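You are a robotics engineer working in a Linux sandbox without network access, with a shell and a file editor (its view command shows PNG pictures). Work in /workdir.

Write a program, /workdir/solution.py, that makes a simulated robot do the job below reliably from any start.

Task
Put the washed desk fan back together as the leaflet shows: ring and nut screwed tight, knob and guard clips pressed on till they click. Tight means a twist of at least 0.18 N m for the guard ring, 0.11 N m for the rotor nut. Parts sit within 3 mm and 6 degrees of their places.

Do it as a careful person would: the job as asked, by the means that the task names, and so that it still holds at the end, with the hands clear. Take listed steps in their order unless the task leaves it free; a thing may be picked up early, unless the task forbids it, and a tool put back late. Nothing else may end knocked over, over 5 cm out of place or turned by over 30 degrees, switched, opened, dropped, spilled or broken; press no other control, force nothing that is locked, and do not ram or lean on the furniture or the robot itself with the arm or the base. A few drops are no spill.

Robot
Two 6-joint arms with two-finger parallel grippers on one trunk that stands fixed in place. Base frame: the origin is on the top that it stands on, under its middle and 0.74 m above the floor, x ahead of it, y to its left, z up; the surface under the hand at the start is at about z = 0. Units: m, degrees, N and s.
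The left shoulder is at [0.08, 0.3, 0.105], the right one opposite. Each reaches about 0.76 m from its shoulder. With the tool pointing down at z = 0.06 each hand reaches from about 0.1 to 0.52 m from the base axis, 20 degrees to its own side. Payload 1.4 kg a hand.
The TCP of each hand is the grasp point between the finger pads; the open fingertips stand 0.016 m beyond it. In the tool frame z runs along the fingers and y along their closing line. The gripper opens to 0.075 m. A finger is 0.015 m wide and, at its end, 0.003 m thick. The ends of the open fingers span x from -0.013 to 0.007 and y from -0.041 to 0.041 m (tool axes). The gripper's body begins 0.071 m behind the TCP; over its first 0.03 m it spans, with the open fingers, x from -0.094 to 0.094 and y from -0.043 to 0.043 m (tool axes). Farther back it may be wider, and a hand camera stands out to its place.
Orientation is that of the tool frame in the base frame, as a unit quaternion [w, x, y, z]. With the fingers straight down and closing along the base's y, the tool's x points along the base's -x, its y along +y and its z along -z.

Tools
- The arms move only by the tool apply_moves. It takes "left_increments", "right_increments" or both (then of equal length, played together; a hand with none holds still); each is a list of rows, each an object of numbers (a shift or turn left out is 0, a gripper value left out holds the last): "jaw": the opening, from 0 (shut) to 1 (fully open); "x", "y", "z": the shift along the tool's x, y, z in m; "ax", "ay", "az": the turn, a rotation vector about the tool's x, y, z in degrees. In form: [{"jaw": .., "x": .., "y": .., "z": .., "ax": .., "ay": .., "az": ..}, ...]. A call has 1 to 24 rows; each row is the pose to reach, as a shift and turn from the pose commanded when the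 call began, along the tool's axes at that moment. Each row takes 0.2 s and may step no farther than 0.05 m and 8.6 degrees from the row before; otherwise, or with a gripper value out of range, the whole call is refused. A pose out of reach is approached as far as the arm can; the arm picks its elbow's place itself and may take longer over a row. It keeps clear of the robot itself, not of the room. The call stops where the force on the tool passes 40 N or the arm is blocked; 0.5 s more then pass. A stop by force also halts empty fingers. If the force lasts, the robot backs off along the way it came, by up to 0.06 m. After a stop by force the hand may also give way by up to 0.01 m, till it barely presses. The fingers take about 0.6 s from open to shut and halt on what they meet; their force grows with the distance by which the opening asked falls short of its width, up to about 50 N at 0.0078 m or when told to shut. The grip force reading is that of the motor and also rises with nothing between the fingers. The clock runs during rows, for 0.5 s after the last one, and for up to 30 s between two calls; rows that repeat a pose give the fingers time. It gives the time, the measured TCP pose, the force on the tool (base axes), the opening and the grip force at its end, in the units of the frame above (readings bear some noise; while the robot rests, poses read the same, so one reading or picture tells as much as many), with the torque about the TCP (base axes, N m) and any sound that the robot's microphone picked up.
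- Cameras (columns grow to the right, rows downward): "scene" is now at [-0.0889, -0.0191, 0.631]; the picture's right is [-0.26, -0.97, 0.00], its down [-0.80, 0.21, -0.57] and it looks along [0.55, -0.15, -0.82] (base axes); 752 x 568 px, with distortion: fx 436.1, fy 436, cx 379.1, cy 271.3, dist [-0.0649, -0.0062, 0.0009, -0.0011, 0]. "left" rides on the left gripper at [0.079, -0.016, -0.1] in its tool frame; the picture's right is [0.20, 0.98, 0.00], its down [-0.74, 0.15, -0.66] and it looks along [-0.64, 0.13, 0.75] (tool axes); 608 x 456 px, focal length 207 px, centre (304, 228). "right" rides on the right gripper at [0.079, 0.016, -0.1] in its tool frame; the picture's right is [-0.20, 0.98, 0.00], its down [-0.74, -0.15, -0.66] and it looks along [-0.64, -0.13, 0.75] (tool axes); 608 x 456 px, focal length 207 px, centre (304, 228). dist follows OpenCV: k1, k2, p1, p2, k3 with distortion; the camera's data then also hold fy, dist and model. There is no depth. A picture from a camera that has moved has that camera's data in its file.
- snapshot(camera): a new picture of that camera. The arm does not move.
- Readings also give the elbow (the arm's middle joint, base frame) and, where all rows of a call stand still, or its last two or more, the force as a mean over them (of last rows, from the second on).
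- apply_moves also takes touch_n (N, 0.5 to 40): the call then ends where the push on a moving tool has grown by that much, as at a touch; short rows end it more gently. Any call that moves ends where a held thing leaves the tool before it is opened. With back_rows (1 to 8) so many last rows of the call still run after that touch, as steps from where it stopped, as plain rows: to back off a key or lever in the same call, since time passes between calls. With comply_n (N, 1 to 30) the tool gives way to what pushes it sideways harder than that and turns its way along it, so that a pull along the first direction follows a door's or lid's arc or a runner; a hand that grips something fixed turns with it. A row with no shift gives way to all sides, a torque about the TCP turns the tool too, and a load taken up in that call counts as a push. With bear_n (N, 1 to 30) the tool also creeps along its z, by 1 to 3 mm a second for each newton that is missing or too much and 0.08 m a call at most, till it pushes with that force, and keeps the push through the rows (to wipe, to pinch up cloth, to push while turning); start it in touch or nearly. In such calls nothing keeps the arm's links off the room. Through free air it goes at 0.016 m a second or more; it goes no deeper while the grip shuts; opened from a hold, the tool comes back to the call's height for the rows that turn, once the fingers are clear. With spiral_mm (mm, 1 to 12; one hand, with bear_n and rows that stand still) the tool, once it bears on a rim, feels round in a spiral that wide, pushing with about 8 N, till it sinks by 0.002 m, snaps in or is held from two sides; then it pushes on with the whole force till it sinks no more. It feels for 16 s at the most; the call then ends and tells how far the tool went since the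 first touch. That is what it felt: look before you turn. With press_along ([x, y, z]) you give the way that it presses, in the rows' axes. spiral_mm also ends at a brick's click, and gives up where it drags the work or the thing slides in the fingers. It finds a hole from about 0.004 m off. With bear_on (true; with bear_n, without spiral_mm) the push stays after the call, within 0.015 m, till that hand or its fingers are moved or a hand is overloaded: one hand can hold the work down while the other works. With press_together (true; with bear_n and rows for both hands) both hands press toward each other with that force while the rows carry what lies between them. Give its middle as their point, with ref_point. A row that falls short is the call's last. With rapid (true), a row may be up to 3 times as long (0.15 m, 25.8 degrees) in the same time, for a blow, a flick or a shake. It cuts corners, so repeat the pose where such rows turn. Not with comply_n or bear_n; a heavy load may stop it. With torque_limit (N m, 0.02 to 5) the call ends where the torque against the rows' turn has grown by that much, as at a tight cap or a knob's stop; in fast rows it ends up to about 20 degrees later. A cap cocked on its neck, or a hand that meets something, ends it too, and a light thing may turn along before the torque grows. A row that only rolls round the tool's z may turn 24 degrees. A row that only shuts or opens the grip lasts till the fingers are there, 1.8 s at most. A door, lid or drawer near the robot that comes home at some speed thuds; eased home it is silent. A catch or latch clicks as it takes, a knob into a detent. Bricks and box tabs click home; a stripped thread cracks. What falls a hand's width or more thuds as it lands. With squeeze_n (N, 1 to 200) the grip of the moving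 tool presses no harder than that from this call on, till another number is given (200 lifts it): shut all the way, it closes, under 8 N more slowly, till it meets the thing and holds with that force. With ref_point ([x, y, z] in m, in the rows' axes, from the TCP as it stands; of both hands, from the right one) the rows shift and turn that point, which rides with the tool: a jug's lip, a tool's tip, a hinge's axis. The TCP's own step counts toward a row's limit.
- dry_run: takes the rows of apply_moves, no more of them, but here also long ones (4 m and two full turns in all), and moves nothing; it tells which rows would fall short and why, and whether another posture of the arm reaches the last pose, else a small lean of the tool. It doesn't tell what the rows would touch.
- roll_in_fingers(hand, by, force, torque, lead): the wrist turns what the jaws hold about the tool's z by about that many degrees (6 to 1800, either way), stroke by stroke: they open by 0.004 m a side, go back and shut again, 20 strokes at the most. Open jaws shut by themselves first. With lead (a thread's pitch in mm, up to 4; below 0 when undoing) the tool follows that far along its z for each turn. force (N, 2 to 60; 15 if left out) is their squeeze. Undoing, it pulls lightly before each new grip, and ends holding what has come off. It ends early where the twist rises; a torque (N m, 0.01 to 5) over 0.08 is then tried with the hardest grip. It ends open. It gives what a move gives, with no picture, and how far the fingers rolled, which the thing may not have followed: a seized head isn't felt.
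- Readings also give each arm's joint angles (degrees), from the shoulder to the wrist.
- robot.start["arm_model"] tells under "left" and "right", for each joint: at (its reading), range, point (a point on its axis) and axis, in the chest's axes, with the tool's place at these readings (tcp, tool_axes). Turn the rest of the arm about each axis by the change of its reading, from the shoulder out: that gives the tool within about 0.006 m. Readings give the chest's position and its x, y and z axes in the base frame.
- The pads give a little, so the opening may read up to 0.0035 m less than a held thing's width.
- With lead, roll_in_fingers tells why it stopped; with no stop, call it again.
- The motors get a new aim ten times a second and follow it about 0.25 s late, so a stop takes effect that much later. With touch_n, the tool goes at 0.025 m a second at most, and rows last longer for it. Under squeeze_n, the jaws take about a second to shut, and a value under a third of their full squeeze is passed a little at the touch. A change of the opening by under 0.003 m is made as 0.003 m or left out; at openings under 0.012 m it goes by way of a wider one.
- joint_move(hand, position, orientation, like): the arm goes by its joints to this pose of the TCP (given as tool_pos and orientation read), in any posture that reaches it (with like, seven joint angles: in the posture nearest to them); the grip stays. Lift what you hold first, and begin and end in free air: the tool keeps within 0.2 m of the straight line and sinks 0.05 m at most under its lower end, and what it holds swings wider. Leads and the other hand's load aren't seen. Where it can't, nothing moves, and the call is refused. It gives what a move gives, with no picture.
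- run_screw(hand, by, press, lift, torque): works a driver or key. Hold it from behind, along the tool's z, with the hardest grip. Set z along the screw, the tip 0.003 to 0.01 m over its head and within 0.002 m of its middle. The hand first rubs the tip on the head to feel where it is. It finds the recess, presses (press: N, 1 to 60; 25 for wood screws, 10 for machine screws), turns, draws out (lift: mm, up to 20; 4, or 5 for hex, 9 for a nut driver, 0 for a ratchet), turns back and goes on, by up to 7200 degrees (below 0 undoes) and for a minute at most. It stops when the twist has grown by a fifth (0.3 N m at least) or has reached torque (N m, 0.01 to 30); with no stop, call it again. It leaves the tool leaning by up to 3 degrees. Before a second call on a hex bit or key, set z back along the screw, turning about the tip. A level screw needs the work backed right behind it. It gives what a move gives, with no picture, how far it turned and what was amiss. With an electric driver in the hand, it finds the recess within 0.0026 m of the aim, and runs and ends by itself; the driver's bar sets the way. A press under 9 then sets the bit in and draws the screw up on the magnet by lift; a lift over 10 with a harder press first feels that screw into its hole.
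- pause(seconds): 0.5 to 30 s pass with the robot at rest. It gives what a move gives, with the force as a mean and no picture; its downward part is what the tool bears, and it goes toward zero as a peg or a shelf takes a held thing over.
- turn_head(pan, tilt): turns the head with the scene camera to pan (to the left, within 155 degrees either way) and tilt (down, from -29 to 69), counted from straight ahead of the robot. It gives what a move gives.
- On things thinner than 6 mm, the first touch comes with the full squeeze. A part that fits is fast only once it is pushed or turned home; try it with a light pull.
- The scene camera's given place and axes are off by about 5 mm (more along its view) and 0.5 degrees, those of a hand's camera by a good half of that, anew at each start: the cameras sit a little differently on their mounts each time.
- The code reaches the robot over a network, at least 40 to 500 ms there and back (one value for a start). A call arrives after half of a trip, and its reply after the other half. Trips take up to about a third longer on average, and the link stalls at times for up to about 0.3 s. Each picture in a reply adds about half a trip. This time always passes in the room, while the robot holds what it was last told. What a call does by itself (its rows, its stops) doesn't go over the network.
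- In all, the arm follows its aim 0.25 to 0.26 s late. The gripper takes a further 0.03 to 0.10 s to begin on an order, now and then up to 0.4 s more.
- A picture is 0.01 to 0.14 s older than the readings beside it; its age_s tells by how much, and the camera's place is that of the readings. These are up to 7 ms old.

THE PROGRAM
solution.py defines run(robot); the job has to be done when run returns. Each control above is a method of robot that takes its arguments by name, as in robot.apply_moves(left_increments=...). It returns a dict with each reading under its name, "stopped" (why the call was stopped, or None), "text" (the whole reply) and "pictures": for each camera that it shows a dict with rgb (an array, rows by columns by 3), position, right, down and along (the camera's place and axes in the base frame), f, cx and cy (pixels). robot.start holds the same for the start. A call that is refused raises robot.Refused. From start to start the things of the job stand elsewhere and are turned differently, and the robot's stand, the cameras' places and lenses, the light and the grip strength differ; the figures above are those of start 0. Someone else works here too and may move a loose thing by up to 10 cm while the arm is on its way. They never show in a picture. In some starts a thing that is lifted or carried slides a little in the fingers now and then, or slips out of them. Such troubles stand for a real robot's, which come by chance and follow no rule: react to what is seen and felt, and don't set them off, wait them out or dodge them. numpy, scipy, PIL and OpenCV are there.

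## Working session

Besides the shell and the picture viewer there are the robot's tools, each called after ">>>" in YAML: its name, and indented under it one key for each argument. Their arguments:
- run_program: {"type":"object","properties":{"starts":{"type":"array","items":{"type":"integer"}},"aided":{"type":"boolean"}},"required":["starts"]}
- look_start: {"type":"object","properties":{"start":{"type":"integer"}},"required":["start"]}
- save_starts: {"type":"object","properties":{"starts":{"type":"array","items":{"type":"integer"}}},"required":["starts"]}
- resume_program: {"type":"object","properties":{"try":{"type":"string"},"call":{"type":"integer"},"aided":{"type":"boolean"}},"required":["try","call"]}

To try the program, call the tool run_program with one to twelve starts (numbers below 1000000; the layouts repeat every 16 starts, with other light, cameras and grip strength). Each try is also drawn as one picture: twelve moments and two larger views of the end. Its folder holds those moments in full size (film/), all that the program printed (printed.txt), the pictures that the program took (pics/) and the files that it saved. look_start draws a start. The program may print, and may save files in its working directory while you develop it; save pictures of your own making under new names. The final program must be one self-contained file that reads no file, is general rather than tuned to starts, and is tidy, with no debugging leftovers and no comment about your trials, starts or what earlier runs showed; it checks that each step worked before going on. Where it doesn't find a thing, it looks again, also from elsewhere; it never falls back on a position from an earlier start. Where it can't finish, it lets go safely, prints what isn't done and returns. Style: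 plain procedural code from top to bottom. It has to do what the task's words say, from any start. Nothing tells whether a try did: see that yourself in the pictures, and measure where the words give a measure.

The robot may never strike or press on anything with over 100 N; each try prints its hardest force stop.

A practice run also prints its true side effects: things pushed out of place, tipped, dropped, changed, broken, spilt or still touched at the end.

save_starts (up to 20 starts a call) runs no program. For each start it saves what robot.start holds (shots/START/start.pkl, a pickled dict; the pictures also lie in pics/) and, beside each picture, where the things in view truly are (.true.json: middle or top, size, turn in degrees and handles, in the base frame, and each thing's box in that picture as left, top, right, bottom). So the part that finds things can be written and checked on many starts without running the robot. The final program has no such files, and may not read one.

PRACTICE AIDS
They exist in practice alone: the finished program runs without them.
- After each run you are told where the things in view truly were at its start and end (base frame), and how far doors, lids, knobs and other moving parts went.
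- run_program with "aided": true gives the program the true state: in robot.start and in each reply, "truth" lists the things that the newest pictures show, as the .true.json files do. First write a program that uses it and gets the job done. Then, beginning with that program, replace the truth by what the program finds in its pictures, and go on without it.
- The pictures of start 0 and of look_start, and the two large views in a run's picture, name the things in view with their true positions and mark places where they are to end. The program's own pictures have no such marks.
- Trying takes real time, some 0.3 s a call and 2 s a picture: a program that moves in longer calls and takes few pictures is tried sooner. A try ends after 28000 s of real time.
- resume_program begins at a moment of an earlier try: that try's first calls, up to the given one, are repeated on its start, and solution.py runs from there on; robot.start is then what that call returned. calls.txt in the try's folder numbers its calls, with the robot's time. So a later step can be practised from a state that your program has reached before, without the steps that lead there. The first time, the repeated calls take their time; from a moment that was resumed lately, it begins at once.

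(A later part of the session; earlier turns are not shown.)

```bash
cd /workdir && cat src/e_fitting.py src/f_planning.py
```

```text
# ----------------------------------------------------------------- fitting
# A thing is a dict with its kind, its pose and its doubt: how far that pose may be off, along
# and about the base axes or those of its frame. Fitting moves things till their outlines lie on
# the pictures' edges.

RIGID, STEADY, LOOSE = (1e-6, 1e-6), (0.4 * MM, 0.08 * DEG), (3 * MM, 0.5 * DEG)    # how far a view may sway


def thing(kind, place, across=3 * MM, up=1.5 * MM, lean=0.3 * DEG, turn=2 * DEG):
    return dict(kind=kind, shape=SHAPES[kind], pose=place, doubt=np.array([across, across, up, lean, lean, turn]))


def colour_share(rgb, colour):
    """From 0 to 1, how much these pixels look like the colour."""
    r, g, b = np.moveaxis(np.log(np.asarray(rgb, np.float32) + 6), -1, 0)
    if colour == 'green':
        value = (np.minimum(g - r, g - b) - 0.05) / 0.08
    elif colour == 'orange':
        value = (r - g - 0.42) / 0.2
    else:
        value = np.minimum((r - g + 0.04) / 0.06, (0.33 - r + g) / 0.1)
    return np.clip(value + 0.5, 0, 1)


def blockers(view, things):
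    """The solids that may hide something in this view, each with its pose."""
    found = [(t['pose'], s) for t in things for s in t['shape']['solids']]
    for hand, (q, slack, opening) in view['arms'].items():
        if (hand, 'solids') not in view:
            view[hand, 'solids'] = gripper_solids(opening)
        own = view['pose'] @ inv(ARM[hand]['camera'] @ ARM[hand]['mount'])
        tool = own if hand == view['name'] else true_tool(hand, q, slack)
        found += [(tool, s) for s in view[hand, 'solids']]
    return found


def unhidden(eye, points, solids, own):
    """Whether each point is seen from the eye. Own names the solid whose outline it is part of."""
    seen = np.ones(len(points), bool)
    length = np.linalg.norm(points - eye, axis=1)
    ways = (points - eye) / length[:, None]
    for place, s in solids:
        centre = apply(place, s['centre']) - eye
        near = np.flatnonzero(seen & (centre @ centre - (ways @ centre) ** 2 < s['radius'] ** 2) & (own != id(s)))
        normals = s['planes'][:, :3] @ place[:3, :3].T
        rate = ways[near] @ normals.T
        cross = -(normals @ (eye - place[:3, 3]) + s['planes'][:, 3]) / np.where(np.abs(rate) < 1e-9, 1e-9, rate)
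        enter, leave = np.where(rate < 0, cross, 0).max(1), np.where(rate < 0, 9, cross).min(1)
        seen[near] = np.minimum(leave, length[near]) - enter < np.where(leave > length[near] - MM, 1.2 * MM, 0.)
    return seen


def outline_of(view, place, s, spacing):
    """Points and tangents round a solid's silhouette."""
    local = apply(inv(view['pose']) @ place, s['points'])
    if local[:, 2].min() < 0.005:
        return np.zeros((0, 2, 3))
    flat = local[:, :2] / local[:, 2:] * view['f']
    order = cv2.convexHull(flat.astype(np.float32), returnPoints=False).ravel()
    order = np.append(order, order[0])
    way = np.append(0, np.cumsum(np.linalg.norm(np.diff(flat[order], axis=0), axis=1) + 1e-9))
    stops = np.linspace(0, way[-1], int(np.clip(way[-1] / spacing, 12, 240)), endpoint=False)
    k = np.searchsorted(way, stops, 'right') - 1
    a, b = s['points'][order[k]], s['points'][order[k + 1]]
    points = a + (b - a) * ((stops - way[k]) / np.diff(way)[k])[:, None]
    return np.stack([points, (b - a) / np.linalg.norm(b - a, axis=1)[:, None]], 1)


def traces(view, item, solids, spacing=2.5):
    """The visible points of a thing's outlines, edges and wires, with their normals in the picture."""
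    form, place, eye = item['shape'], item['pose'], view['pose'][:3, 3]
    to_eye = apply(inv(place), eye) - form['edges'][:, 0]
    facing = np.einsum('nkj,nj->nk', form['edges'][:, 2:], to_eye / np.linalg.norm(to_eye, axis=1)[:, None]).max(1) > 0.05
    groups = [('edge', 0, form['edges'][facing, :2]), ('wire', 0, form['wires'])]
    groups += [(s['colour'], id(s), outline_of(view, place, s, spacing)) for s in form['solids'] if s['colour']]
    rows = np.vstack([g[2] for g in groups])
    sort, own = (np.repeat([g[k] for g in groups], [len(g[2]) for g in groups]) for k in (0, 1))
    points = apply(place, rows[:, 0])
    pixels = project(view, points)
    along = project(view, points + 1e-4 * rows[:, 1] @ place[:3, :3].T) - pixels
    along /= np.linalg.norm(along, axis=1)[:, None] + 1e-12
    depth = apply(inv(view['pose']), points)[:, 2]
    keep = inside(view, pixels, 3) & (depth > 0.02)
    keep[keep] = unhidden(eye, points[keep], solids, own[keep])
    last = len(keep) - 1 - np.unique(np.round(pixels[::-1] / 1.5) @ [1, 4096], return_index=True)[1]
    keep &= np.isin(np.arange(len(keep)), last) | (own != 0)
    return dict(local=rows[keep, 0], points=points[keep], pixels=pixels[keep], sort=sort[keep], own=own[keep],
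                normals=along[keep, ::-1] * [1, -1], scale=view['f'][0] / depth[keep])


def find_edges(view, trace, span):
    """For each traced point: how far along its normal the picture's edge lies, and how clear it is."""
    if 'smooth' not in view:
        view['smooth'] = cv2.GaussianBlur(view['rgb'].astype(np.float32), (0, 0), 0.6)
    steps = np.arange(-span - 4, span + 4.1, 0.5)
    line = trace['pixels'][:, None] + steps[:, None] * trace['normals'][:, None]
    sideways = trace['normals'][:, None, ::-1] * [1, -1]
    profile = sum(sample(view['smooth'], line + k * sideways) for k in (-1, 0, 1)) / 3
    shifted = lambda k: profile[:, 8 + k:len(steps) - 8 + k]
    level = np.sqrt(shifted(0).mean(2) + 25)
    strength = np.linalg.norm(shifted(1) - shifted(-1), axis=2) / level
    for colour in ('green', 'orange', 'cream'):
        rows = trace['sort'] == colour
        within, beyond = colour_share(shifted(-4)[rows], colour), colour_share(shifted(4)[rows], colour)
        strength[rows] *= (0.15 + 0.85 * within) * (1 - 0.4 * beyond * (colour != 'cream'))
    for k, rows in ((3, trace['scale'] < 1000), (5, trace['scale'] >= 1000)):
        rows = rows & (trace['sort'] == 'wire')
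        ridge = (2 * shifted(0) - shifted(k) - shifted(-k))[rows].mean(2)
        strength[rows] = np.maximum(ridge - 0.3 * np.abs(shifted(k) - shifted(-k))[rows].mean(2), 0) / level[rows]
    steps, before, here, after = steps[9:-9], strength[:, :-2], strength[:, 1:-1], strength[:, 2:]
    merit = np.sqrt(here) * ((here >= before) & (here > after)) * np.exp(-0.5 * (steps / (0.6 * span)) ** 2)
    rows, best = np.arange(len(merit)), merit.argmax(1)
    before, here, after = before[rows, best], here[rows, best], after[rows, best]
    offset = steps[best] + np.clip(0.25 * (after - before) / np.maximum(2 * here - before - after, 1e-6), -0.25, 0.25)
    return offset, np.clip((here - 0.25) / 0.9, 0, 1) * (merit[rows, best] > 0)


def right_colour(views, item, others):
    """How much of a small part's face has its colour in these views."""
    s = item['shape']['solids'][0]
    points, shares = apply(item['pose'], s['centre'] + 0.7 * (s['points'] - s['centre'])), [[1.]]
    for view in views:
        pixels = project(view, points)
        seen = inside(view, pixels) & unhidden(view['pose'][:3, 3], points, blockers(view, others), np.zeros(len(points)))
        shares.append(colour_share(sample(view['rgb'], pixels[None])[0], s['colour'])[seen])
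    return np.concatenate(shares).mean()


def leeway(item):
    """The steps that the doubt stands for, as columns; the last one is a spin about the thing's own axis."""
    frame = item.get('frame', pose(item['pose'][:3, 3]))
    lever = np.block([[np.eye(3), skew(frame[:3, 3] - item['pose'][:3, 3])], [np.zeros((3, 3)), np.eye(3)]])
    spin = np.append(np.zeros(3), item.get('spin', 0.) * item['pose'][:3, 2])
    return np.c_[lever @ np.kron(np.eye(2), frame[:3, :3]) * item['doubt'], spin]


def fit(views, things, others=(), spans=(3, 2.2, 1.5, 1, 0.7), sways=None):
    """Refines the things' poses, and a little the views'. Each thing is told how well it fits: in all, at its lugs
    and in the last view.

    Bright things look a little larger than they are, so in each view each outline may swell or shrink."""
    views = [dict(view, doubt=np.repeat(sway, 3)) for view, sway in zip(views, sways or [STEADY] * len(views))]
    movers = list(things) + views
    first = [m['pose'] for m in movers]
    swell = np.zeros(len(things) * len(views))
    prior = block_diag(*[np.linalg.inv(s @ s.T) for s in map(leeway, movers)], np.eye(len(swell)) / 0.4 ** 2)
    for span in spans:
        rows, misses, weights, notes = [np.zeros((0, len(prior)))], [[]], [[]], [np.zeros((0, 3))]
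        for v, view in enumerate(views):
            solids = blockers(view, list(things) + list(others))
            for k, item in enumerate(things):
                trace = traces(view, item, solids)
                points = trace['points']
                if len(points) < 4:
                    continue
                pixels = round(np.clip(span * MM * np.median(trace['scale']), 2 + (span > 2), 12))
                offset, clarity = find_edges(view, trace, pixels)
                slope = np.stack([((project(view, points + e) - trace['pixels']) * trace['normals']).sum(1)
                                  for e in 1e-5 * np.eye(3)], 1) / 1e-5
                j = np.zeros((len(points), len(prior)))
                for m, sign in ((k, 1), (len(things) + v, -1)):
                    j[:, 6 * m:6 * m + 6] = sign * np.c_[slope, np.cross(points - movers[m]['pose'][:3, 3], slope)]
                outer = j[:, 6 * len(movers) + v * len(things) + k] = trace['own'] != 0
                rows, misses = rows + [j / pixels], misses + [(offset - outer * swell[v * len(things) + k]) / pixels]
                weights.append(clarity)
                notes.append(np.c_[np.tile([k, v], (len(points), 1)), np.linalg.norm(trace['local'][:, :2], axis=1)])
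        j, miss, clarity, note = (np.concatenate(a) for a in (rows, misses, weights, notes))
        drift = np.concatenate([gap(a, m['pose']) for a, m in zip(first, movers)] + [swell])
        step = np.zeros(len(prior))
        for width in (0.6, 0.4, 0.3, 0.3):
            weight = 5 * clarity / (1 + ((miss - j @ step) / width) ** 2) ** 2
            step = np.linalg.solve(j.T * weight @ j + prior, j.T * weight @ miss - prior @ drift)
        for k, mover in enumerate(movers):
            mover['pose'] = nudged(mover['pose'], step[6 * k:6 * k + 6])
        swell += step[6 * len(movers):]
    hit = (np.abs(miss - j @ step) < 0.4) * np.minimum(1, 3 * clarity)
    share = lambda chosen: hit[chosen].sum() / max(20, chosen.sum())
    owner, seer, radius = note.T
    for k, item in enumerate(things):
        item.update(fits=share(owner == k), lugs=share((owner == k) & (radius > 0.094)),
                    last=share((owner == k) & (seer == len(views) - 1)))
        if not item['shape']['folds']:
            item['fits'] *= min(1., 0.15 + 1.6 * right_colour(views, item, [t for t in (*things, *others) if t is not item]))
    return views


def edge_field(view, blur):
    """Per pixel, how surely an edge runs there and which way: the structure tensor, normalised."""
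    if ('field', blur) not in view:
        image = np.sqrt(cv2.GaussianBlur(view['rgb'].astype(np.float32), (0, 0), 0.7) + 15)
        gx, gy = (cv2.Sobel(image, cv2.CV_32F, *d) / 8 for d in ((1, 0), (0, 1)))
        parts = np.stack([(gx * gx - gy * gy).sum(2), 2 * (gx * gy).sum(2), (gx * gx + gy * gy).sum(2)], 2)
        parts = parts[..., :2] / (parts[..., 2:] + 0.3 ** 2)
        view['field', blur] = cv2.GaussianBlur(parts, (0, 0), blur)
    return view['field', blur]


def scores(view, item, steps, blur, others=()):
    """How well the thing's traces lie on edges of the picture after each of these steps."""
    trace = traces(view, item, blockers(view, [item, *others]))
    pick = np.unique(np.linspace(0, len(trace['points']) - 1, 300).astype(int))[:len(trace['points'])]
    if len(pick) < 8:
        return np.zeros(len(steps))
    arms, (nx, ny) = trace['points'][pick] - item['pose'][:3, 3], trace['normals'][pick].T
    pixels = project(view, trace['points'][pick] + steps[:, None, :3] + np.cross(steps[:, None, 3:], arms))
    field = sample(edge_field(view, blur), pixels) * inside(view, pixels)[..., None]
    return (field[..., 0] * (nx * nx - ny * ny) + field[..., 1] * 2 * nx * ny).mean(1)


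def search(views, item, others=()):
    """Moves the thing to the place within its doubt where it lies best on the pictures' edges."""
    draws = np.random.default_rng(0).standard_normal((600, 7)) @ leeway(item).T
    draws[0] = 0
    for size, blur in ((1., 3.), (0.4, 1.5), (0.15, 1.)):
        merit = sum(scores(view, item, draws * size, blur, others) for view in views)
        item['pose'] = nudged(item['pose'], size * draws[merit.argmax()])
    return item


# ---------------------------------------------------------------- planning
# The arms and their loads are balls; what stands on the table is upright posts.

FINGER_BALLS = np.array([(3.5, 1.5, 13.5, 2.5), (-3.5, 1.5, 13.5, 2.5), (4, 2, 9, 3), (-8, 2, 9.5, 3), (3, 3, 4, 4.5),
                         (-11.5, 3, 4, 4.5), (2, 4, -5, 6), (-8, 4, -5, 6), (-18, 4, -5, 6), (-1, 6, -20, 9), (-16, 6, -20, 9),
                         (-30, 6, -21, 9), (-4, 9, -42, 13), (-25, 9, -42, 13), (-47, 9, -42, 13)]) * MM
PALM_BALLS = np.array([*[(x, y, -80, 24) for x in (-10, -45, -80) for y in (-28, 0, 28)], (-44, 0, -115, 42),
                       (25, 0, -105, 18), (55, 0, -108, 18), (-75, 0, -170, 45)]) * MM
MAST = np.array([0, 0, 0.05, 0.7])
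RIM = 0.011    # the height of the trays


def part(kind):
    return next((t for t in WORLD if t['kind'] == kind), None)


def others_of(*things):
    return [t for t in WORLD if not any(t is u for u in things)]


def missing(kind):
    """How many parts of this kind are still to go on the body."""
    return (4 if kind == 'clip' else 1) - sum(t['kind'] == kind for t in FITTED)


def fan_shape():
    """The body with the parts on it. The rear guard has some play, so once that is on, it alone tells the turn."""
    form = SHAPES['body'] if missing('rear guard') else plain(SHAPES['body'], 0.01)
    for item in FITTED:
        shown = plain(item['shape'], {'knob': 0., 'rotor': 0.01}.get(item['kind'], 1.))
        form = joined(form, dict(plain(shown), solids=[]) if 'turned' in item else shown, item['seat'])
    return form


def other_hand(hand):
    return HANDS[hand == 'left']


def posts_of(things):
    rows = [MAST]
    for item in things:
        posts = item['shape']['posts']
        tops = apply(item['pose'], posts[:, [0, 1, 3]])
        grown = posts[:, 2] + (0.008 if lean_of(item['pose']) > 0.5 else 0)
        rows += list(np.c_[tops[:, :2], grown, np.maximum(tops[:, 2], item['pose'][2, 3] + posts[:, 2] * math.sin(lean_of(item['pose'])))])
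    return np.array(rows)


def hand_balls(hand, opening):
    finger = FINGER_BALLS + [0, opening / 2, 0, 0]
    return np.vstack([finger, finger * [1, -1, 1, 1], PALM_BALLS, [*ARM[hand]['camera'][:3, 3] + [0.006, 0, -0.005], 0.02]])


def load_balls(hand):
    load = ARM[hand]['load']
    if load is None:
        return np.zeros((0, 4))
    form = load['shape']
    points = np.vstack([form['edges'][::5, 0]] + [s['points'][::3] for s in form['solids']])
    points = points[::1 + len(points) // 90]
    return np.c_[apply(load['grip'], points), np.full(len(points), 2 * MM)]


def arm_balls(hand, q, carried):
    """The balls of an arm at these angles; carried are those that ride with the tool."""
    tool, points, _ = chain(hand, link_angles(hand, q))
    links = np.vstack([np.linspace(points[2], points[3], 5), (points[1] + 2 * points[2]) / 3])
    balls = np.vstack([np.c_[apply(tool, carried[:, :3]), carried[:, 3]], np.c_[links, np.full(len(links), 0.045)]])
    balls[:, :3] = apply(footing(hand), balls[:, :3])
    return balls


def surroundings(hand, ignore=()):
    """The posts, and the balls of the other arm and of both shoulders."""
    other = other_hand(hand)
    posts = np.vstack([posts_of(others_of(*ignore, *[ARM[h]['load'] for h in HANDS])), FLOOR['heaps']])
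    carried = np.vstack([hand_balls(other, finger_gap(other)), load_balls(other)])
    shoulders = [(*ARM[h]['point'][0, :2], z, radius) for h in HANDS for z, radius in ((0.04, 0.04), (0.105, 0.055))]
    return posts, np.vstack([arm_balls(other, ARM[other]['q'], carried), shoulders])


def post_room(balls, posts):
    """How far each ball's middle is from the nearest post."""
    across = np.linalg.norm(balls[:, None, :2] - posts[:, :2], axis=2) - posts[:, 2]
    above = balls[:, 2:3] - posts[:, 3]
    return (np.hypot(np.maximum(across, 0), np.maximum(above, 0)) + np.minimum(np.maximum(across, above), 0)).min(1, initial=1.)


def clearance(balls, posts, others, floor=RIM):
    """The least room round these balls. The floor counts for the small ones; the large ones stay above the trays."""
    x, y, z, radius = balls.T
    to_arm = (np.linalg.norm(balls[:, None, :3] - others[:, :3], axis=2) - others[:, 3]).min(1) - 0.01
    to_leaflet = (FLOOR['back'] - x) * 0.91 + np.minimum(z, 0.4) * 0.42
    to_sides = np.minimum(FLOOR['side']['left'] - y, FLOOR['side']['right'] + y)
    to_floor = z - np.where(radius > 7 * MM, RIM, floor)
    return float((np.minimum.reduce([post_room(balls, posts), to_arm, to_leaflet, to_sides, to_floor]) - radius).min())


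def roomy(hand, q, room=0.012):
    return q is not None and clearance(arm_balls(hand, q, hand_balls(hand, finger_gap(hand))), *surroundings(hand)) > room


def posture(hand, point, heading, tilt, offset=(0, 0, 0)):
    """Motor angles with this offset from the TCP at the point; the fingers lean farther out if they must."""
    for extra in range(0, 60, 3):
        axes = hand_axes(heading, tilt + extra * DEG)
        q = motor_angles(hand, pose(point - axes @ np.array(offset, float), axes))
        if margin(hand, q) > 3 * DEG:
            return q
    return None


def ways_out(hand, q):
    """Postures above this one, from which the arm may swing."""
    tool = true_tool(hand, q)
    place, side = tool[:3, 3], bearing(hand, tool[:3, 3])
    heading, tilt = heading_of(tool), tilt_of(tool)
    found = [q]
    for height in (0.12, 0.18, 0.24, 0.3, 0.36):
        if height > place[2] + 0.02:
            found.append(posture(hand, np.append(place[:2], height), side + wrap(heading - side) * (1 if height < 0.2 else 0.5), tilt))
    for height in (0.2, 0.28, 0.36):
        found.append(posture(hand, around(hand, side, min(0.22, reach(hand, place)), height), side, 0.3))
    return [q for q in found if q is not None]


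def route(hand, goal):
    """Corners of a path to these motor angles that keeps clear of everything, or None."""
    start, room = ARM[hand]['q'], surroundings(hand)
    carried = np.vstack([hand_balls(hand, finger_gap(hand)), load_balls(hand)])
    free = lambda q: clearance(arm_balls(hand, q, carried), *room)
    at_start, at_goal, least = free(start), free(goal), min(margin(hand, start), margin(hand, goal), 2 * DEG) - 2 * DEG
    length = lambda a, b: norm((a - b) * [0.4, 0.45, 0.35, 0.2, 0.15, 0.06])
    known = {}

    def passable(a, b, wide):
        key = a.tobytes(), b.tobytes(), wide
        if key not in known:
            steps = np.linspace(a, b, 2 + int(length(a, b) / 0.012))[1:]
            known[key] = all(free(q) > min(wide, at_start - 0.003 + 0.2 * length(q, start), at_goal - 0.003 + 0.2 * length(q, goal))
                             and margin(hand, q) > least for q in steps[np.argsort(np.arange(len(steps)) % 4, kind='stable')])
        return known[key]

    first, last = ways_out(hand, start), ways_out(hand, goal)
    ways = [[start, a, b, goal] for a in first for b in last]
    ways += [[start, a, c, d, b, goal] for a in first[1:3] for c in first[-3:] for d in last[-3:] for b in last[1:3]]
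    for wide, count in ((0.025, 0), (0.012, 0), (0.012, 30), (0.005, 30)):
        draws = np.random.default_rng(0).normal((start + goal) / 2, 0.3 + np.abs(start - goal) / 2, (8 * count, 6))
        detours = [[start, a, c, b, goal] for c in [c for c in draws if margin(hand, c) > 0.1 and free(c) > 0.03][:count]
                   for a in first[:3] for b in last[:3]]
        for way in sorted(ways + detours, key=lambda way: sum(map(length, way, way[1:]))):
            legs = [(a, b) for a, b in zip(way, way[1:]) if a is not b]
            if all(passable(a, b, wide) for a, b in legs):
                return [start] + [b for _, b in legs]
    return None


def travel(hand, goal):
    corners = route(hand, goal) if goal is not None else None
    return corners is not None and drive(hand, paced(hand, corners, 0.025 if ARM[hand]['load'] else 0.035), learn=True)


def parked(hand):
    """A posture out of the other arm's way, as far to the side as there is room."""
    for angle in np.radians((60, 45, 30, 15)) * (1 if hand == 'left' else -1):
        q = posture(hand, around(hand, angle, 0.19, 0.26), angle, 0.5)
        balls = arm_balls(hand, q, hand_balls(hand, FULL_GAP))
        if (np.abs(balls[:, 1]) + balls[:, 3]).max() < FLOOR['side'][hand] - 0.02:
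            break
    return q


def park(hand):
    return norm(parked(hand) - ARM[hand]['q']) < 4 * DEG or travel(hand, parked(hand))
```

```bash
cd /workdir && cat src/g_survey.py src/j_main.py
```

```text
# ------------------------------------------------------------------ survey
# A part is found where dots inside it show its colours and dots round it show table or tray.

TRAY_FLOOR = 0.005
TONES = dict(wood=(0, 0), tray=(-0.23, 0.35), green=(-0.39, 0.17), orange=(0.24, -0.15), cream=(-0.125, 0.19),
             cloth=(0, 0.6))    # log red and log blue over green, beyond those of the table's wood
CELL = 0.003
GRID = np.stack(np.meshgrid(np.arange(0.08, 0.62, CELL), np.arange(-0.78, 0.78, CELL), [0.], indexing='ij'), -1)[:, :, 0]
TABLE = GRID.reshape(-1, 3)
BALL = np.array([(x, y, z) for x in (-1, 0, 1) for y in (-1, 0, 1) for z in (-1, 0, 1) if x or y or z], float)
BALL /= np.linalg.norm(BALL, axis=1)[:, None]


def dots(radius, z, count=8, angles=None):
    angles = np.arange(count) * 360 / count if angles is None else np.add.outer([0, 90, 180, 270], angles).ravel()
    return at_height(np.c_[np.cos(angles * DEG), np.sin(angles * DEG)] * radius, z)


def base_dots(inset, z):
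    outline = base_outline(inset)
    corner = outline[(outline @ circle(1, count=12).T).argmax(0)]
    return at_height(np.vstack([corner, (corner + np.roll(corner, 1, 0)) / 2]), z)


LOOKS = {
    'body': [('green', dots(28, 18)), ('green', base_dots(8, 18)), ('green', dots(30, 100)), ('floor', base_dots(-14, 10))],
    'front guard': [('green', dots(16, 46)), ('cream', dots(88, 4, 20)), ('cream', dots(107, 3, angles=[43, 47])),
                    ('floor', dots(102, 3, angles=[0, 25, 65]))],
    'rear guard': [('cream', dots(88, 45, 16)), ('cream', np.vstack([dots(22, 3, 4), dots(31, 3, angles=[45])])),
                   ('cream', dots(101, 46, angles=[43, 47])),
                   ('floor', np.vstack([dots(102, 45, angles=[0, 25, 65]), dots(7, 2, 4)]))],
    'rotor': [('green', dots(12, 28)), ('green', np.vstack([dots(60, 8, angles=[-10, 10, 30]), dots(35, 10, angles=[5])])),
              ('floor', np.vstack([dots(64, 8, angles=[55]), dots(90, 8, 12)]))],
    'ring': [('orange', dots(17.5, 9, 10)), ('floor', dots(32, 6, 12))],
    'nut': [('orange', np.vstack([dots(10, 12), dots(3, 12, 3)])), ('floor', dots(26, 10, 12))],
    'knob': [('cream', np.vstack([dots(8.5, 14), dots(3, 14, 3)])), ('floor', dots(23, 8, 12))],
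    'clip': [('green', dots(4, 9, 6)), ('floor', dots(16, 7, 10))]}


def read_map(view, image, points):
    """The image's values where these points of the room are seen; nought where they are not."""
    local = apply(inv(view['pose']), np.reshape(points, (-1, 3)))
    pixels = to_pixels(view, local)
    seen = inside(view, pixels) & (local[:, 2] > 0.03)
    columns, rows = np.round(pixels * seen[:, None]).astype(int).T
    return (image[rows, columns].T * seen).T.reshape(np.shape(points)[:-1] + image.shape[2:])


def blank_out(view, hulls):
    """Makes the view's colour maps silent on what the hulls of these sets of points cover."""
    covered = np.zeros(view['rgb'].shape[:2], np.uint8)
    for points in hulls:
        local = apply(inv(view['pose']), points)
        if local[:, 2].max() > 0.02:
            pixels = np.clip(to_pixels(view, np.maximum(local, [-9, -9, 0.02])), -9000, 9000)
            cv2.fillConvexPoly(covered, cv2.convexHull(np.int32(pixels)), 1)
    covered = cv2.dilate(covered, np.ones((3, 3))) > 0
    for image in view['maps'].values():
        image[covered] = 0


def arm_hulls(view):
    hulls = [apply(place, s['points']) for place, s in blockers(view, [])]
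    for hand, (q, _, _) in view['arms'].items():
        tool, points, _ = chain(hand, link_angles(hand, q))
        joints = [points[0] * [1, 1, 0], *points[1:4], points[5], *apply(tool, [(-0.044, 0, -0.115), (0.07, 0, -0.11)])]
        if hand != view['name']:
            hulls += [np.vstack([a + 0.045 * BALL, b + 0.045 * BALL]) for a, b in zip(joints, joints[1:])]
    return hulls


def map_colours(view):
    """Notes in the view how much each pixel looks like each of the tones."""
    log = np.log(cv2.GaussianBlur(view['rgb'].astype(np.float32), (0, 0), 0.7) + 6)
    tone = np.stack([log[..., 0] - log[..., 1], log[..., 2] - log[..., 1], log[..., 1]], -1)
    table = read_map(view, tone, TABLE[::23])
    table = table[(table[:, 0] > 0.08) & (table[:, 1] < -0.2)]
    tone -= np.median(table, 0) if len(table) > 30 else np.array([0.19, -0.3, 5.], np.float32)
    near = np.stack([-((tone[..., :2] - np.float32(t)) ** 2).sum(2) / (2 * 0.06 ** 2) for t in TONES.values()])
    near = np.exp(near - near.max(0))
    maps = view['maps'] = dict(zip(TONES, near / near.sum(0)))
    bright = np.clip((tone[..., 2] + 0.1) / 0.2, 0, 1)
    maps['cream'], maps['tray'] = (maps['cream'] + maps['tray']) * bright, maps['tray'] * (1 - bright)
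    maps['floor'] = maps['wood'] + maps['tray']
    blank_out(view, arm_hulls(view))


def claim(views, item):
    form = item['shape']
    hulls = [s['points'] for s in form['solids']] + [np.vstack([form['edges'][:, 0], form['wires'][:, 0]])]
    for view in views:
        blank_out(view, [apply(item['pose'], points) for points in hulls])


def likeness(views, groups, places, yaw=0.):
    """How well the dots agree with the views, for a part at each of these places: from -1 to 1."""
    total, weight = 0., 0.3
    for view in views:
        maps, votes = view['maps'], []
        for colour, points in groups:
            against = maps[groups[0][0] if colour == 'floor' else 'floor']
            votes.append(read_map(view, maps[colour] - against, places[:, None] + points @ rot(UP * yaw).T))
        heard = np.min([np.abs(v).mean(1) for v in votes], 0)
        total, weight = total + heard * np.mean([v.mean(1) for v in votes], 0), weight + heard
    return total / weight


def spot_part(views, kind):
    """The likeliest pose of a part of this kind on the table, and how likely it is."""
    groups, folds = LOOKS[kind], SHAPES[kind]['folds']
    places = TABLE + UP * (0. if kind == 'body' else 0.003)
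    shows = sum(read_map(v, cv2.blur(v['maps'][groups[0][0]], (3, 3)), places + groups[0][1][0]) for v in views)
    places = places[(shows > 0.15) & (places[:, 0] < (0.52 if folds else 0.57))]
    if not len(places):
        return np.eye(4), 0.
    if folds:
        places = places[np.argsort(-likeness(views, groups[:2], places))[:1500 if kind == 'body' else 400]]
    yaws = np.arange(0, 360 / folds, 6 if folds == 4 else 10) * DEG if folds else [0.]
    merits = np.array([likeness(views, groups, places, yaw) for yaw in yaws])
    for mistaken in (place for other, place in NOW['mistaken'] if other == kind):
        merits[:, np.linalg.norm(places[:, :2] - mistaken[:2], axis=1) < 0.025] *= 0.7
    turn, best = np.unravel_index(merits.argmax(), merits.shape)
    return upright(places[best] * [1, 1, 0], yaws[turn]), float(merits.max())


def map_floor(views):
    """Notes for each cell of the table how deep it lies within bare wood, a tray or cloth."""
    votes = np.stack([sum(read_map(v, v['maps'][tone], GRID + UP * 0.004) for v in views) for tone in ('wood', 'tray', 'cloth')])
    votes = ndimage.uniform_filter(votes, (1, 5, 5))
    nearest = ndimage.distance_transform_edt(votes.max(0) < 0.4, return_distances=False, return_indices=True)
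    label = votes.argmax(0)[tuple(nearest)]
    cloth, trays = ndimage.binary_opening(label == 2, iterations=4), np.zeros(label.shape, np.uint8)
    patches, count = ndimage.label(ndimage.binary_opening(label == 1, np.ones((25, 25))))
    for k in range(1, count + 1):
        box = cv2.minAreaRect(np.int32(np.argwhere(patches == k)[:, ::-1]))
        cv2.fillConvexPoly(trays, np.int32(np.round(cv2.boxPoints(box))), 1)
    for tone, area in (('tray', trays > 0), ('cloth', cloth), ('wood', ~cloth & (trays == 0))):
        FLOOR[tone] = CELL * ndimage.distance_transform_edt(area)
    cells = GRID[::8, ::8][FLOOR['cloth'][::8, ::8] > 0.015]
    FLOOR['heaps'] = np.c_[cells[:, :2], np.full(len(cells), 0.015), np.minimum(0.14, 2 * depth_in('cloth', cells))]


def depth_in(tone, points):
    cells = np.round((np.asarray(points)[..., :2] - GRID[0, 0, :2]) / CELL).astype(int)
    cells = np.clip(cells, 0, np.array(GRID.shape[:2]) - 1)
    return FLOOR[tone][cells[..., 0], cells[..., 1]]


def floor_height(point):
    return TRAY_FLOOR if depth_in('tray', point) > 0 else 0.


def map_rims(views, item):
    """Notes as posts where a tray's rim passes this part, from close views of it."""
    steps = np.arange(-0.075, 0.075, MM)
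    cells = np.stack(np.meshgrid(steps, steps, [0.], indexing='ij'), -1)[:, :, 0] + item['pose'][:3, 3] * [1, 1, 0]
    for view in views:
        map_colours(view)
    claim(views, item)
    tray, wood = (np.array([[read_map(v, v['maps'][tone], cells + UP * z) for z in (0.002, RIM - 0.002)] for v in views])
                  for tone in ('tray', 'wood'))
    area = (tray.min(1).sum(0) > 0.5 + 2 * wood.max(1).sum(0)) & (depth_in('wood', cells) < 0.012)
    points = cells[ndimage.binary_opening(area, np.ones((7, 7)))][:, :2]
    FLOOR['rims'] = np.zeros((0, 4))
    if len(points):
        sides = ConvexHull(points).equations
        beyond = (cells[..., :2] @ sides[:, :2].T + sides[:, 2]).max(-1)
        near = np.linalg.norm(cells - item['pose'][:3, 3], axis=-1) < 0.05
        rim = cells[(np.abs(beyond - 2.2 * MM) < 0.5 * MM) & near & (depth_in('tray', cells) < 0.018)]
        level = np.clip(underside(item, item['pose']) - floor_height(item['pose'][:3, 3]), 0, 3 * MM)
        FLOOR['rims'] = np.c_[rim[:, :2], np.full(len(rim), 2.5 * MM), np.full(len(rim), RIM + level)]


def find_parts(views, least):
    """Finds the loose parts in these views, and the body unless its place is sure; maps the floor round them."""
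    for view in views:
        map_colours(view)
    found = [t for t in WORLD if t['kind'] == 'body' and t['fits'] > 0.3]
    for kind in LOOKS:
        if kind == 'body' and found:
            claim(views, found[0])
            continue
        for _ in range(missing(kind)):
            place, merit = spot_part(views, kind)
            if merit < (0.25 if SHAPES[kind]['folds'] else least):
                break
            found.append(dict(thing(kind, place), fits=0., merit=merit, shape=fan_shape() if kind == 'body' else SHAPES[kind]))
            claim(views, found[-1])
    map_floor(views)
    for item in found:
        item['pose'][2, 3] = floor_height(item['pose'][:3, 3]) * (item['kind'] != 'body')
    WORLD[:] = found
    x, y, radius, _ = posts_of(found).T
    FLOOR['back'] = max(FLOOR['back'], min(0.56, (x + radius).max() + 0.015))
    for hand, sign in zip(HANDS, (1, -1)):
        FLOOR['side'][hand] = max(FLOOR['side'][hand], (sign * y + radius).max() + 0.13)


def look_round(angles, pans):
    """Views of the table from the hands, at these bearings outward, and from the head."""
    views = []
    for hand, sign in zip(HANDS, (DEG, -DEG)):
        for angle in angles:
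            q = posture(hand, around(hand, angle * sign, 0.2, 0.24), angle * sign, 0.2)
            if roomy(hand, q) and travel(hand, q):
                views.append(look(hand))
        park(hand)
    for pan in pans:
        call('turn_head', pan=pan, tilt=58)
        views.append(look('scene'))
    return views


def seeing(views, item):
    """The views that show this thing, the sharpest first."""
    centre = raised(item['pose'], 0.03)[:3, 3]
    views = [v for v in views if inside(v, project(v, centre), 30) and apply(inv(v['pose']), centre)[2] > 0.05]
    return sorted(views, key=lambda v: norm(centre - v['pose'][:3, 3]) / v['f'][0])


def survey():
    """Finds all parts; where one is not plain to see, it looks from more places."""
    views, fan = look_round((-20, 15, 45), (0,)), part('body')
    if fan and fan['fits']:
        fit_fan(seeing(views, fan)[:3], [STEADY] * 3)
    find_parts(views, 0.6)
    if len(WORLD) + len(FITTED) < 11:
        views += look_round((-45, 0, 30, 70), (35, -35))
        find_parts(views, 0.35)
    if FITTED and part('body') and not part('body')['fits']:
        fit_fan(seeing(views, part('body'))[:3], [STEADY] * 3)


# ---------------------------------------------------------------- start-up

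CALIBRATION = [    # bearing inward, radius, height, heading off the bearing, tilt
    (0, .28, .27, 0, 30), (0, .42, .26, 35, 35), (-10, .33, .32, 45, 50), (20, .45, .30, 0, 55),
    (20, .30, .25, -45, 35), (40, .42, .27, -40, 40), (40, .27, .31, -10, 45), (10, .25, .26, 25, 25)]


def swing_to(hand, q):
    drive(hand, paced(hand, [ARM[hand]['q'], q], 0.035), learn=True)


def calibrate_robot():
    """Shows each hand's camera the room from many postures, high above the parts."""
    for hand in HANDS:
        here = tool_now(hand)[:3, 3]
        side = bearing(hand, here)
        swing_to(hand, posture(hand, around(hand, side, min(reach(hand, here), 0.42), 0.25), side, 0.3))
    views = []
    for extra in (0, 7):
        for hand, inward in zip(HANDS, (-DEG, DEG)):
            for angle, radius, height, heading, tilt in CALIBRATION:
                place = around(hand, inward * (angle + extra), radius, height)
                swing_to(hand, posture(hand, place, inward * (angle + heading + extra), (tilt + extra) * DEG))
                views.append(look(hand))
            swing_to(hand, parked(hand))
        for pan in (35, -35, 0):
            call('turn_head', pan=pan + extra, tilt=58)
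            views.append(look('scene'))
        fitting = calibrate(views)
        if all(sum(n > 30 for v, n in zip(views, fitting) if v['name'] == hand) >= 6 for hand in HANDS):
            break
    return [v for v, n in zip(views, fitting) if n > 40]


def level_stand(views):
    """Sets the robot's frame level with the table, by the large parts that stand on it."""
    pairs = []
    for item in filter(None, map(part, ('body', 'rear guard', 'front guard'))):
        best = seeing(views, item)[:6]
        seen = thing(item['kind'], item['pose'], 6 * MM, 5 * MM, 1.5 * DEG, 4 * DEG)
        fit(best, [search(best[:3], seen)], sways=[(0.2 * MM, 0.03 * DEG)] * len(best))
        if seen['fits'] > 0.3:
            pairs.append((item, seen['pose']))
    if pairs:
        STAND['pose'] = pose((0, 0, 0), rot(np.cross(np.median([t[:3, 2] for _, t in pairs], 0), UP)))
        STAND['pose'][2, 3] = np.median([item['pose'][2, 3] - (STAND['pose'] @ t)[2, 3] for item, t in pairs])


def start_up(robot):
    NOW.update(robot=robot, heard='', mistaken=[], stray=None)
    for hand in HANDS:
        set_up_arm(hand, robot.start)
    take_readings(robot.start)
    views = calibrate_robot()
    find_parts([v for k, v in enumerate(views) if k % 2 or v['name'] == 'scene'], 0.6)
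    level_stand(views)
    survey()


# --------------------------------------------------------------------- job

STEPS = [(place_body, 'body'), (mount, 'knob'), (mount, 'rear guard'), (mount, 'ring'), (screw, 'ring'), (mount, 'rotor'),
         (mount, 'nut'), (screw, 'nut'), (mount, 'front guard')] + 4 * [(mount, 'clip')]


def empty_hands():
    """Puts down what a hand holds, and takes both hands out of the way."""
    for hand in HANDS:
        item = ARM[hand]['load']
        if item is not None and holds(hand, item) and not is_on(carried(hand)):
            rise(hand, 0.07)
            home = item['home'] @ inv(item['grip'])
            put_down(hand, [home] + spare_spots(hand, item, item['grip'], np.clip(tilt_of(home), -0.4, 0.65)))
        ARM[hand]['load'] = None
        drive(hand, [ARM[hand]['q']] * 2)
        set_jaw(hand, min(FULL_GAP, finger_gap(hand) + 0.014))
        if norm(parked(hand) - ARM[hand]['q']) > 4 * DEG:
            rise(hand, 0.05)
    return all([park(hand) for hand in 2 * HANDS][2:])


def attempt(step, *arguments):
    """Does a step; after a setback it clears the hands, looks round and tries again."""
    for count in range(7):
        try:
            if count:
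                empty_hands()
                survey()
            step(*arguments)
            NOW['mistaken'] = []
            return True
        except (RuntimeError, NOW['robot'].Refused) as trouble:
            print(f'Setback: {trouble}.')
    return False


def run(robot):
    start_up(robot)
    steps = list(STEPS)
    while steps and attempt(*steps[0]):
        steps.pop(0)
    attempt(empty_hands)
    print('Not done: ' + ', '.join(f'{step.__name__} {kind}' for step, kind in steps) if steps else 'The fan is put together.')
```

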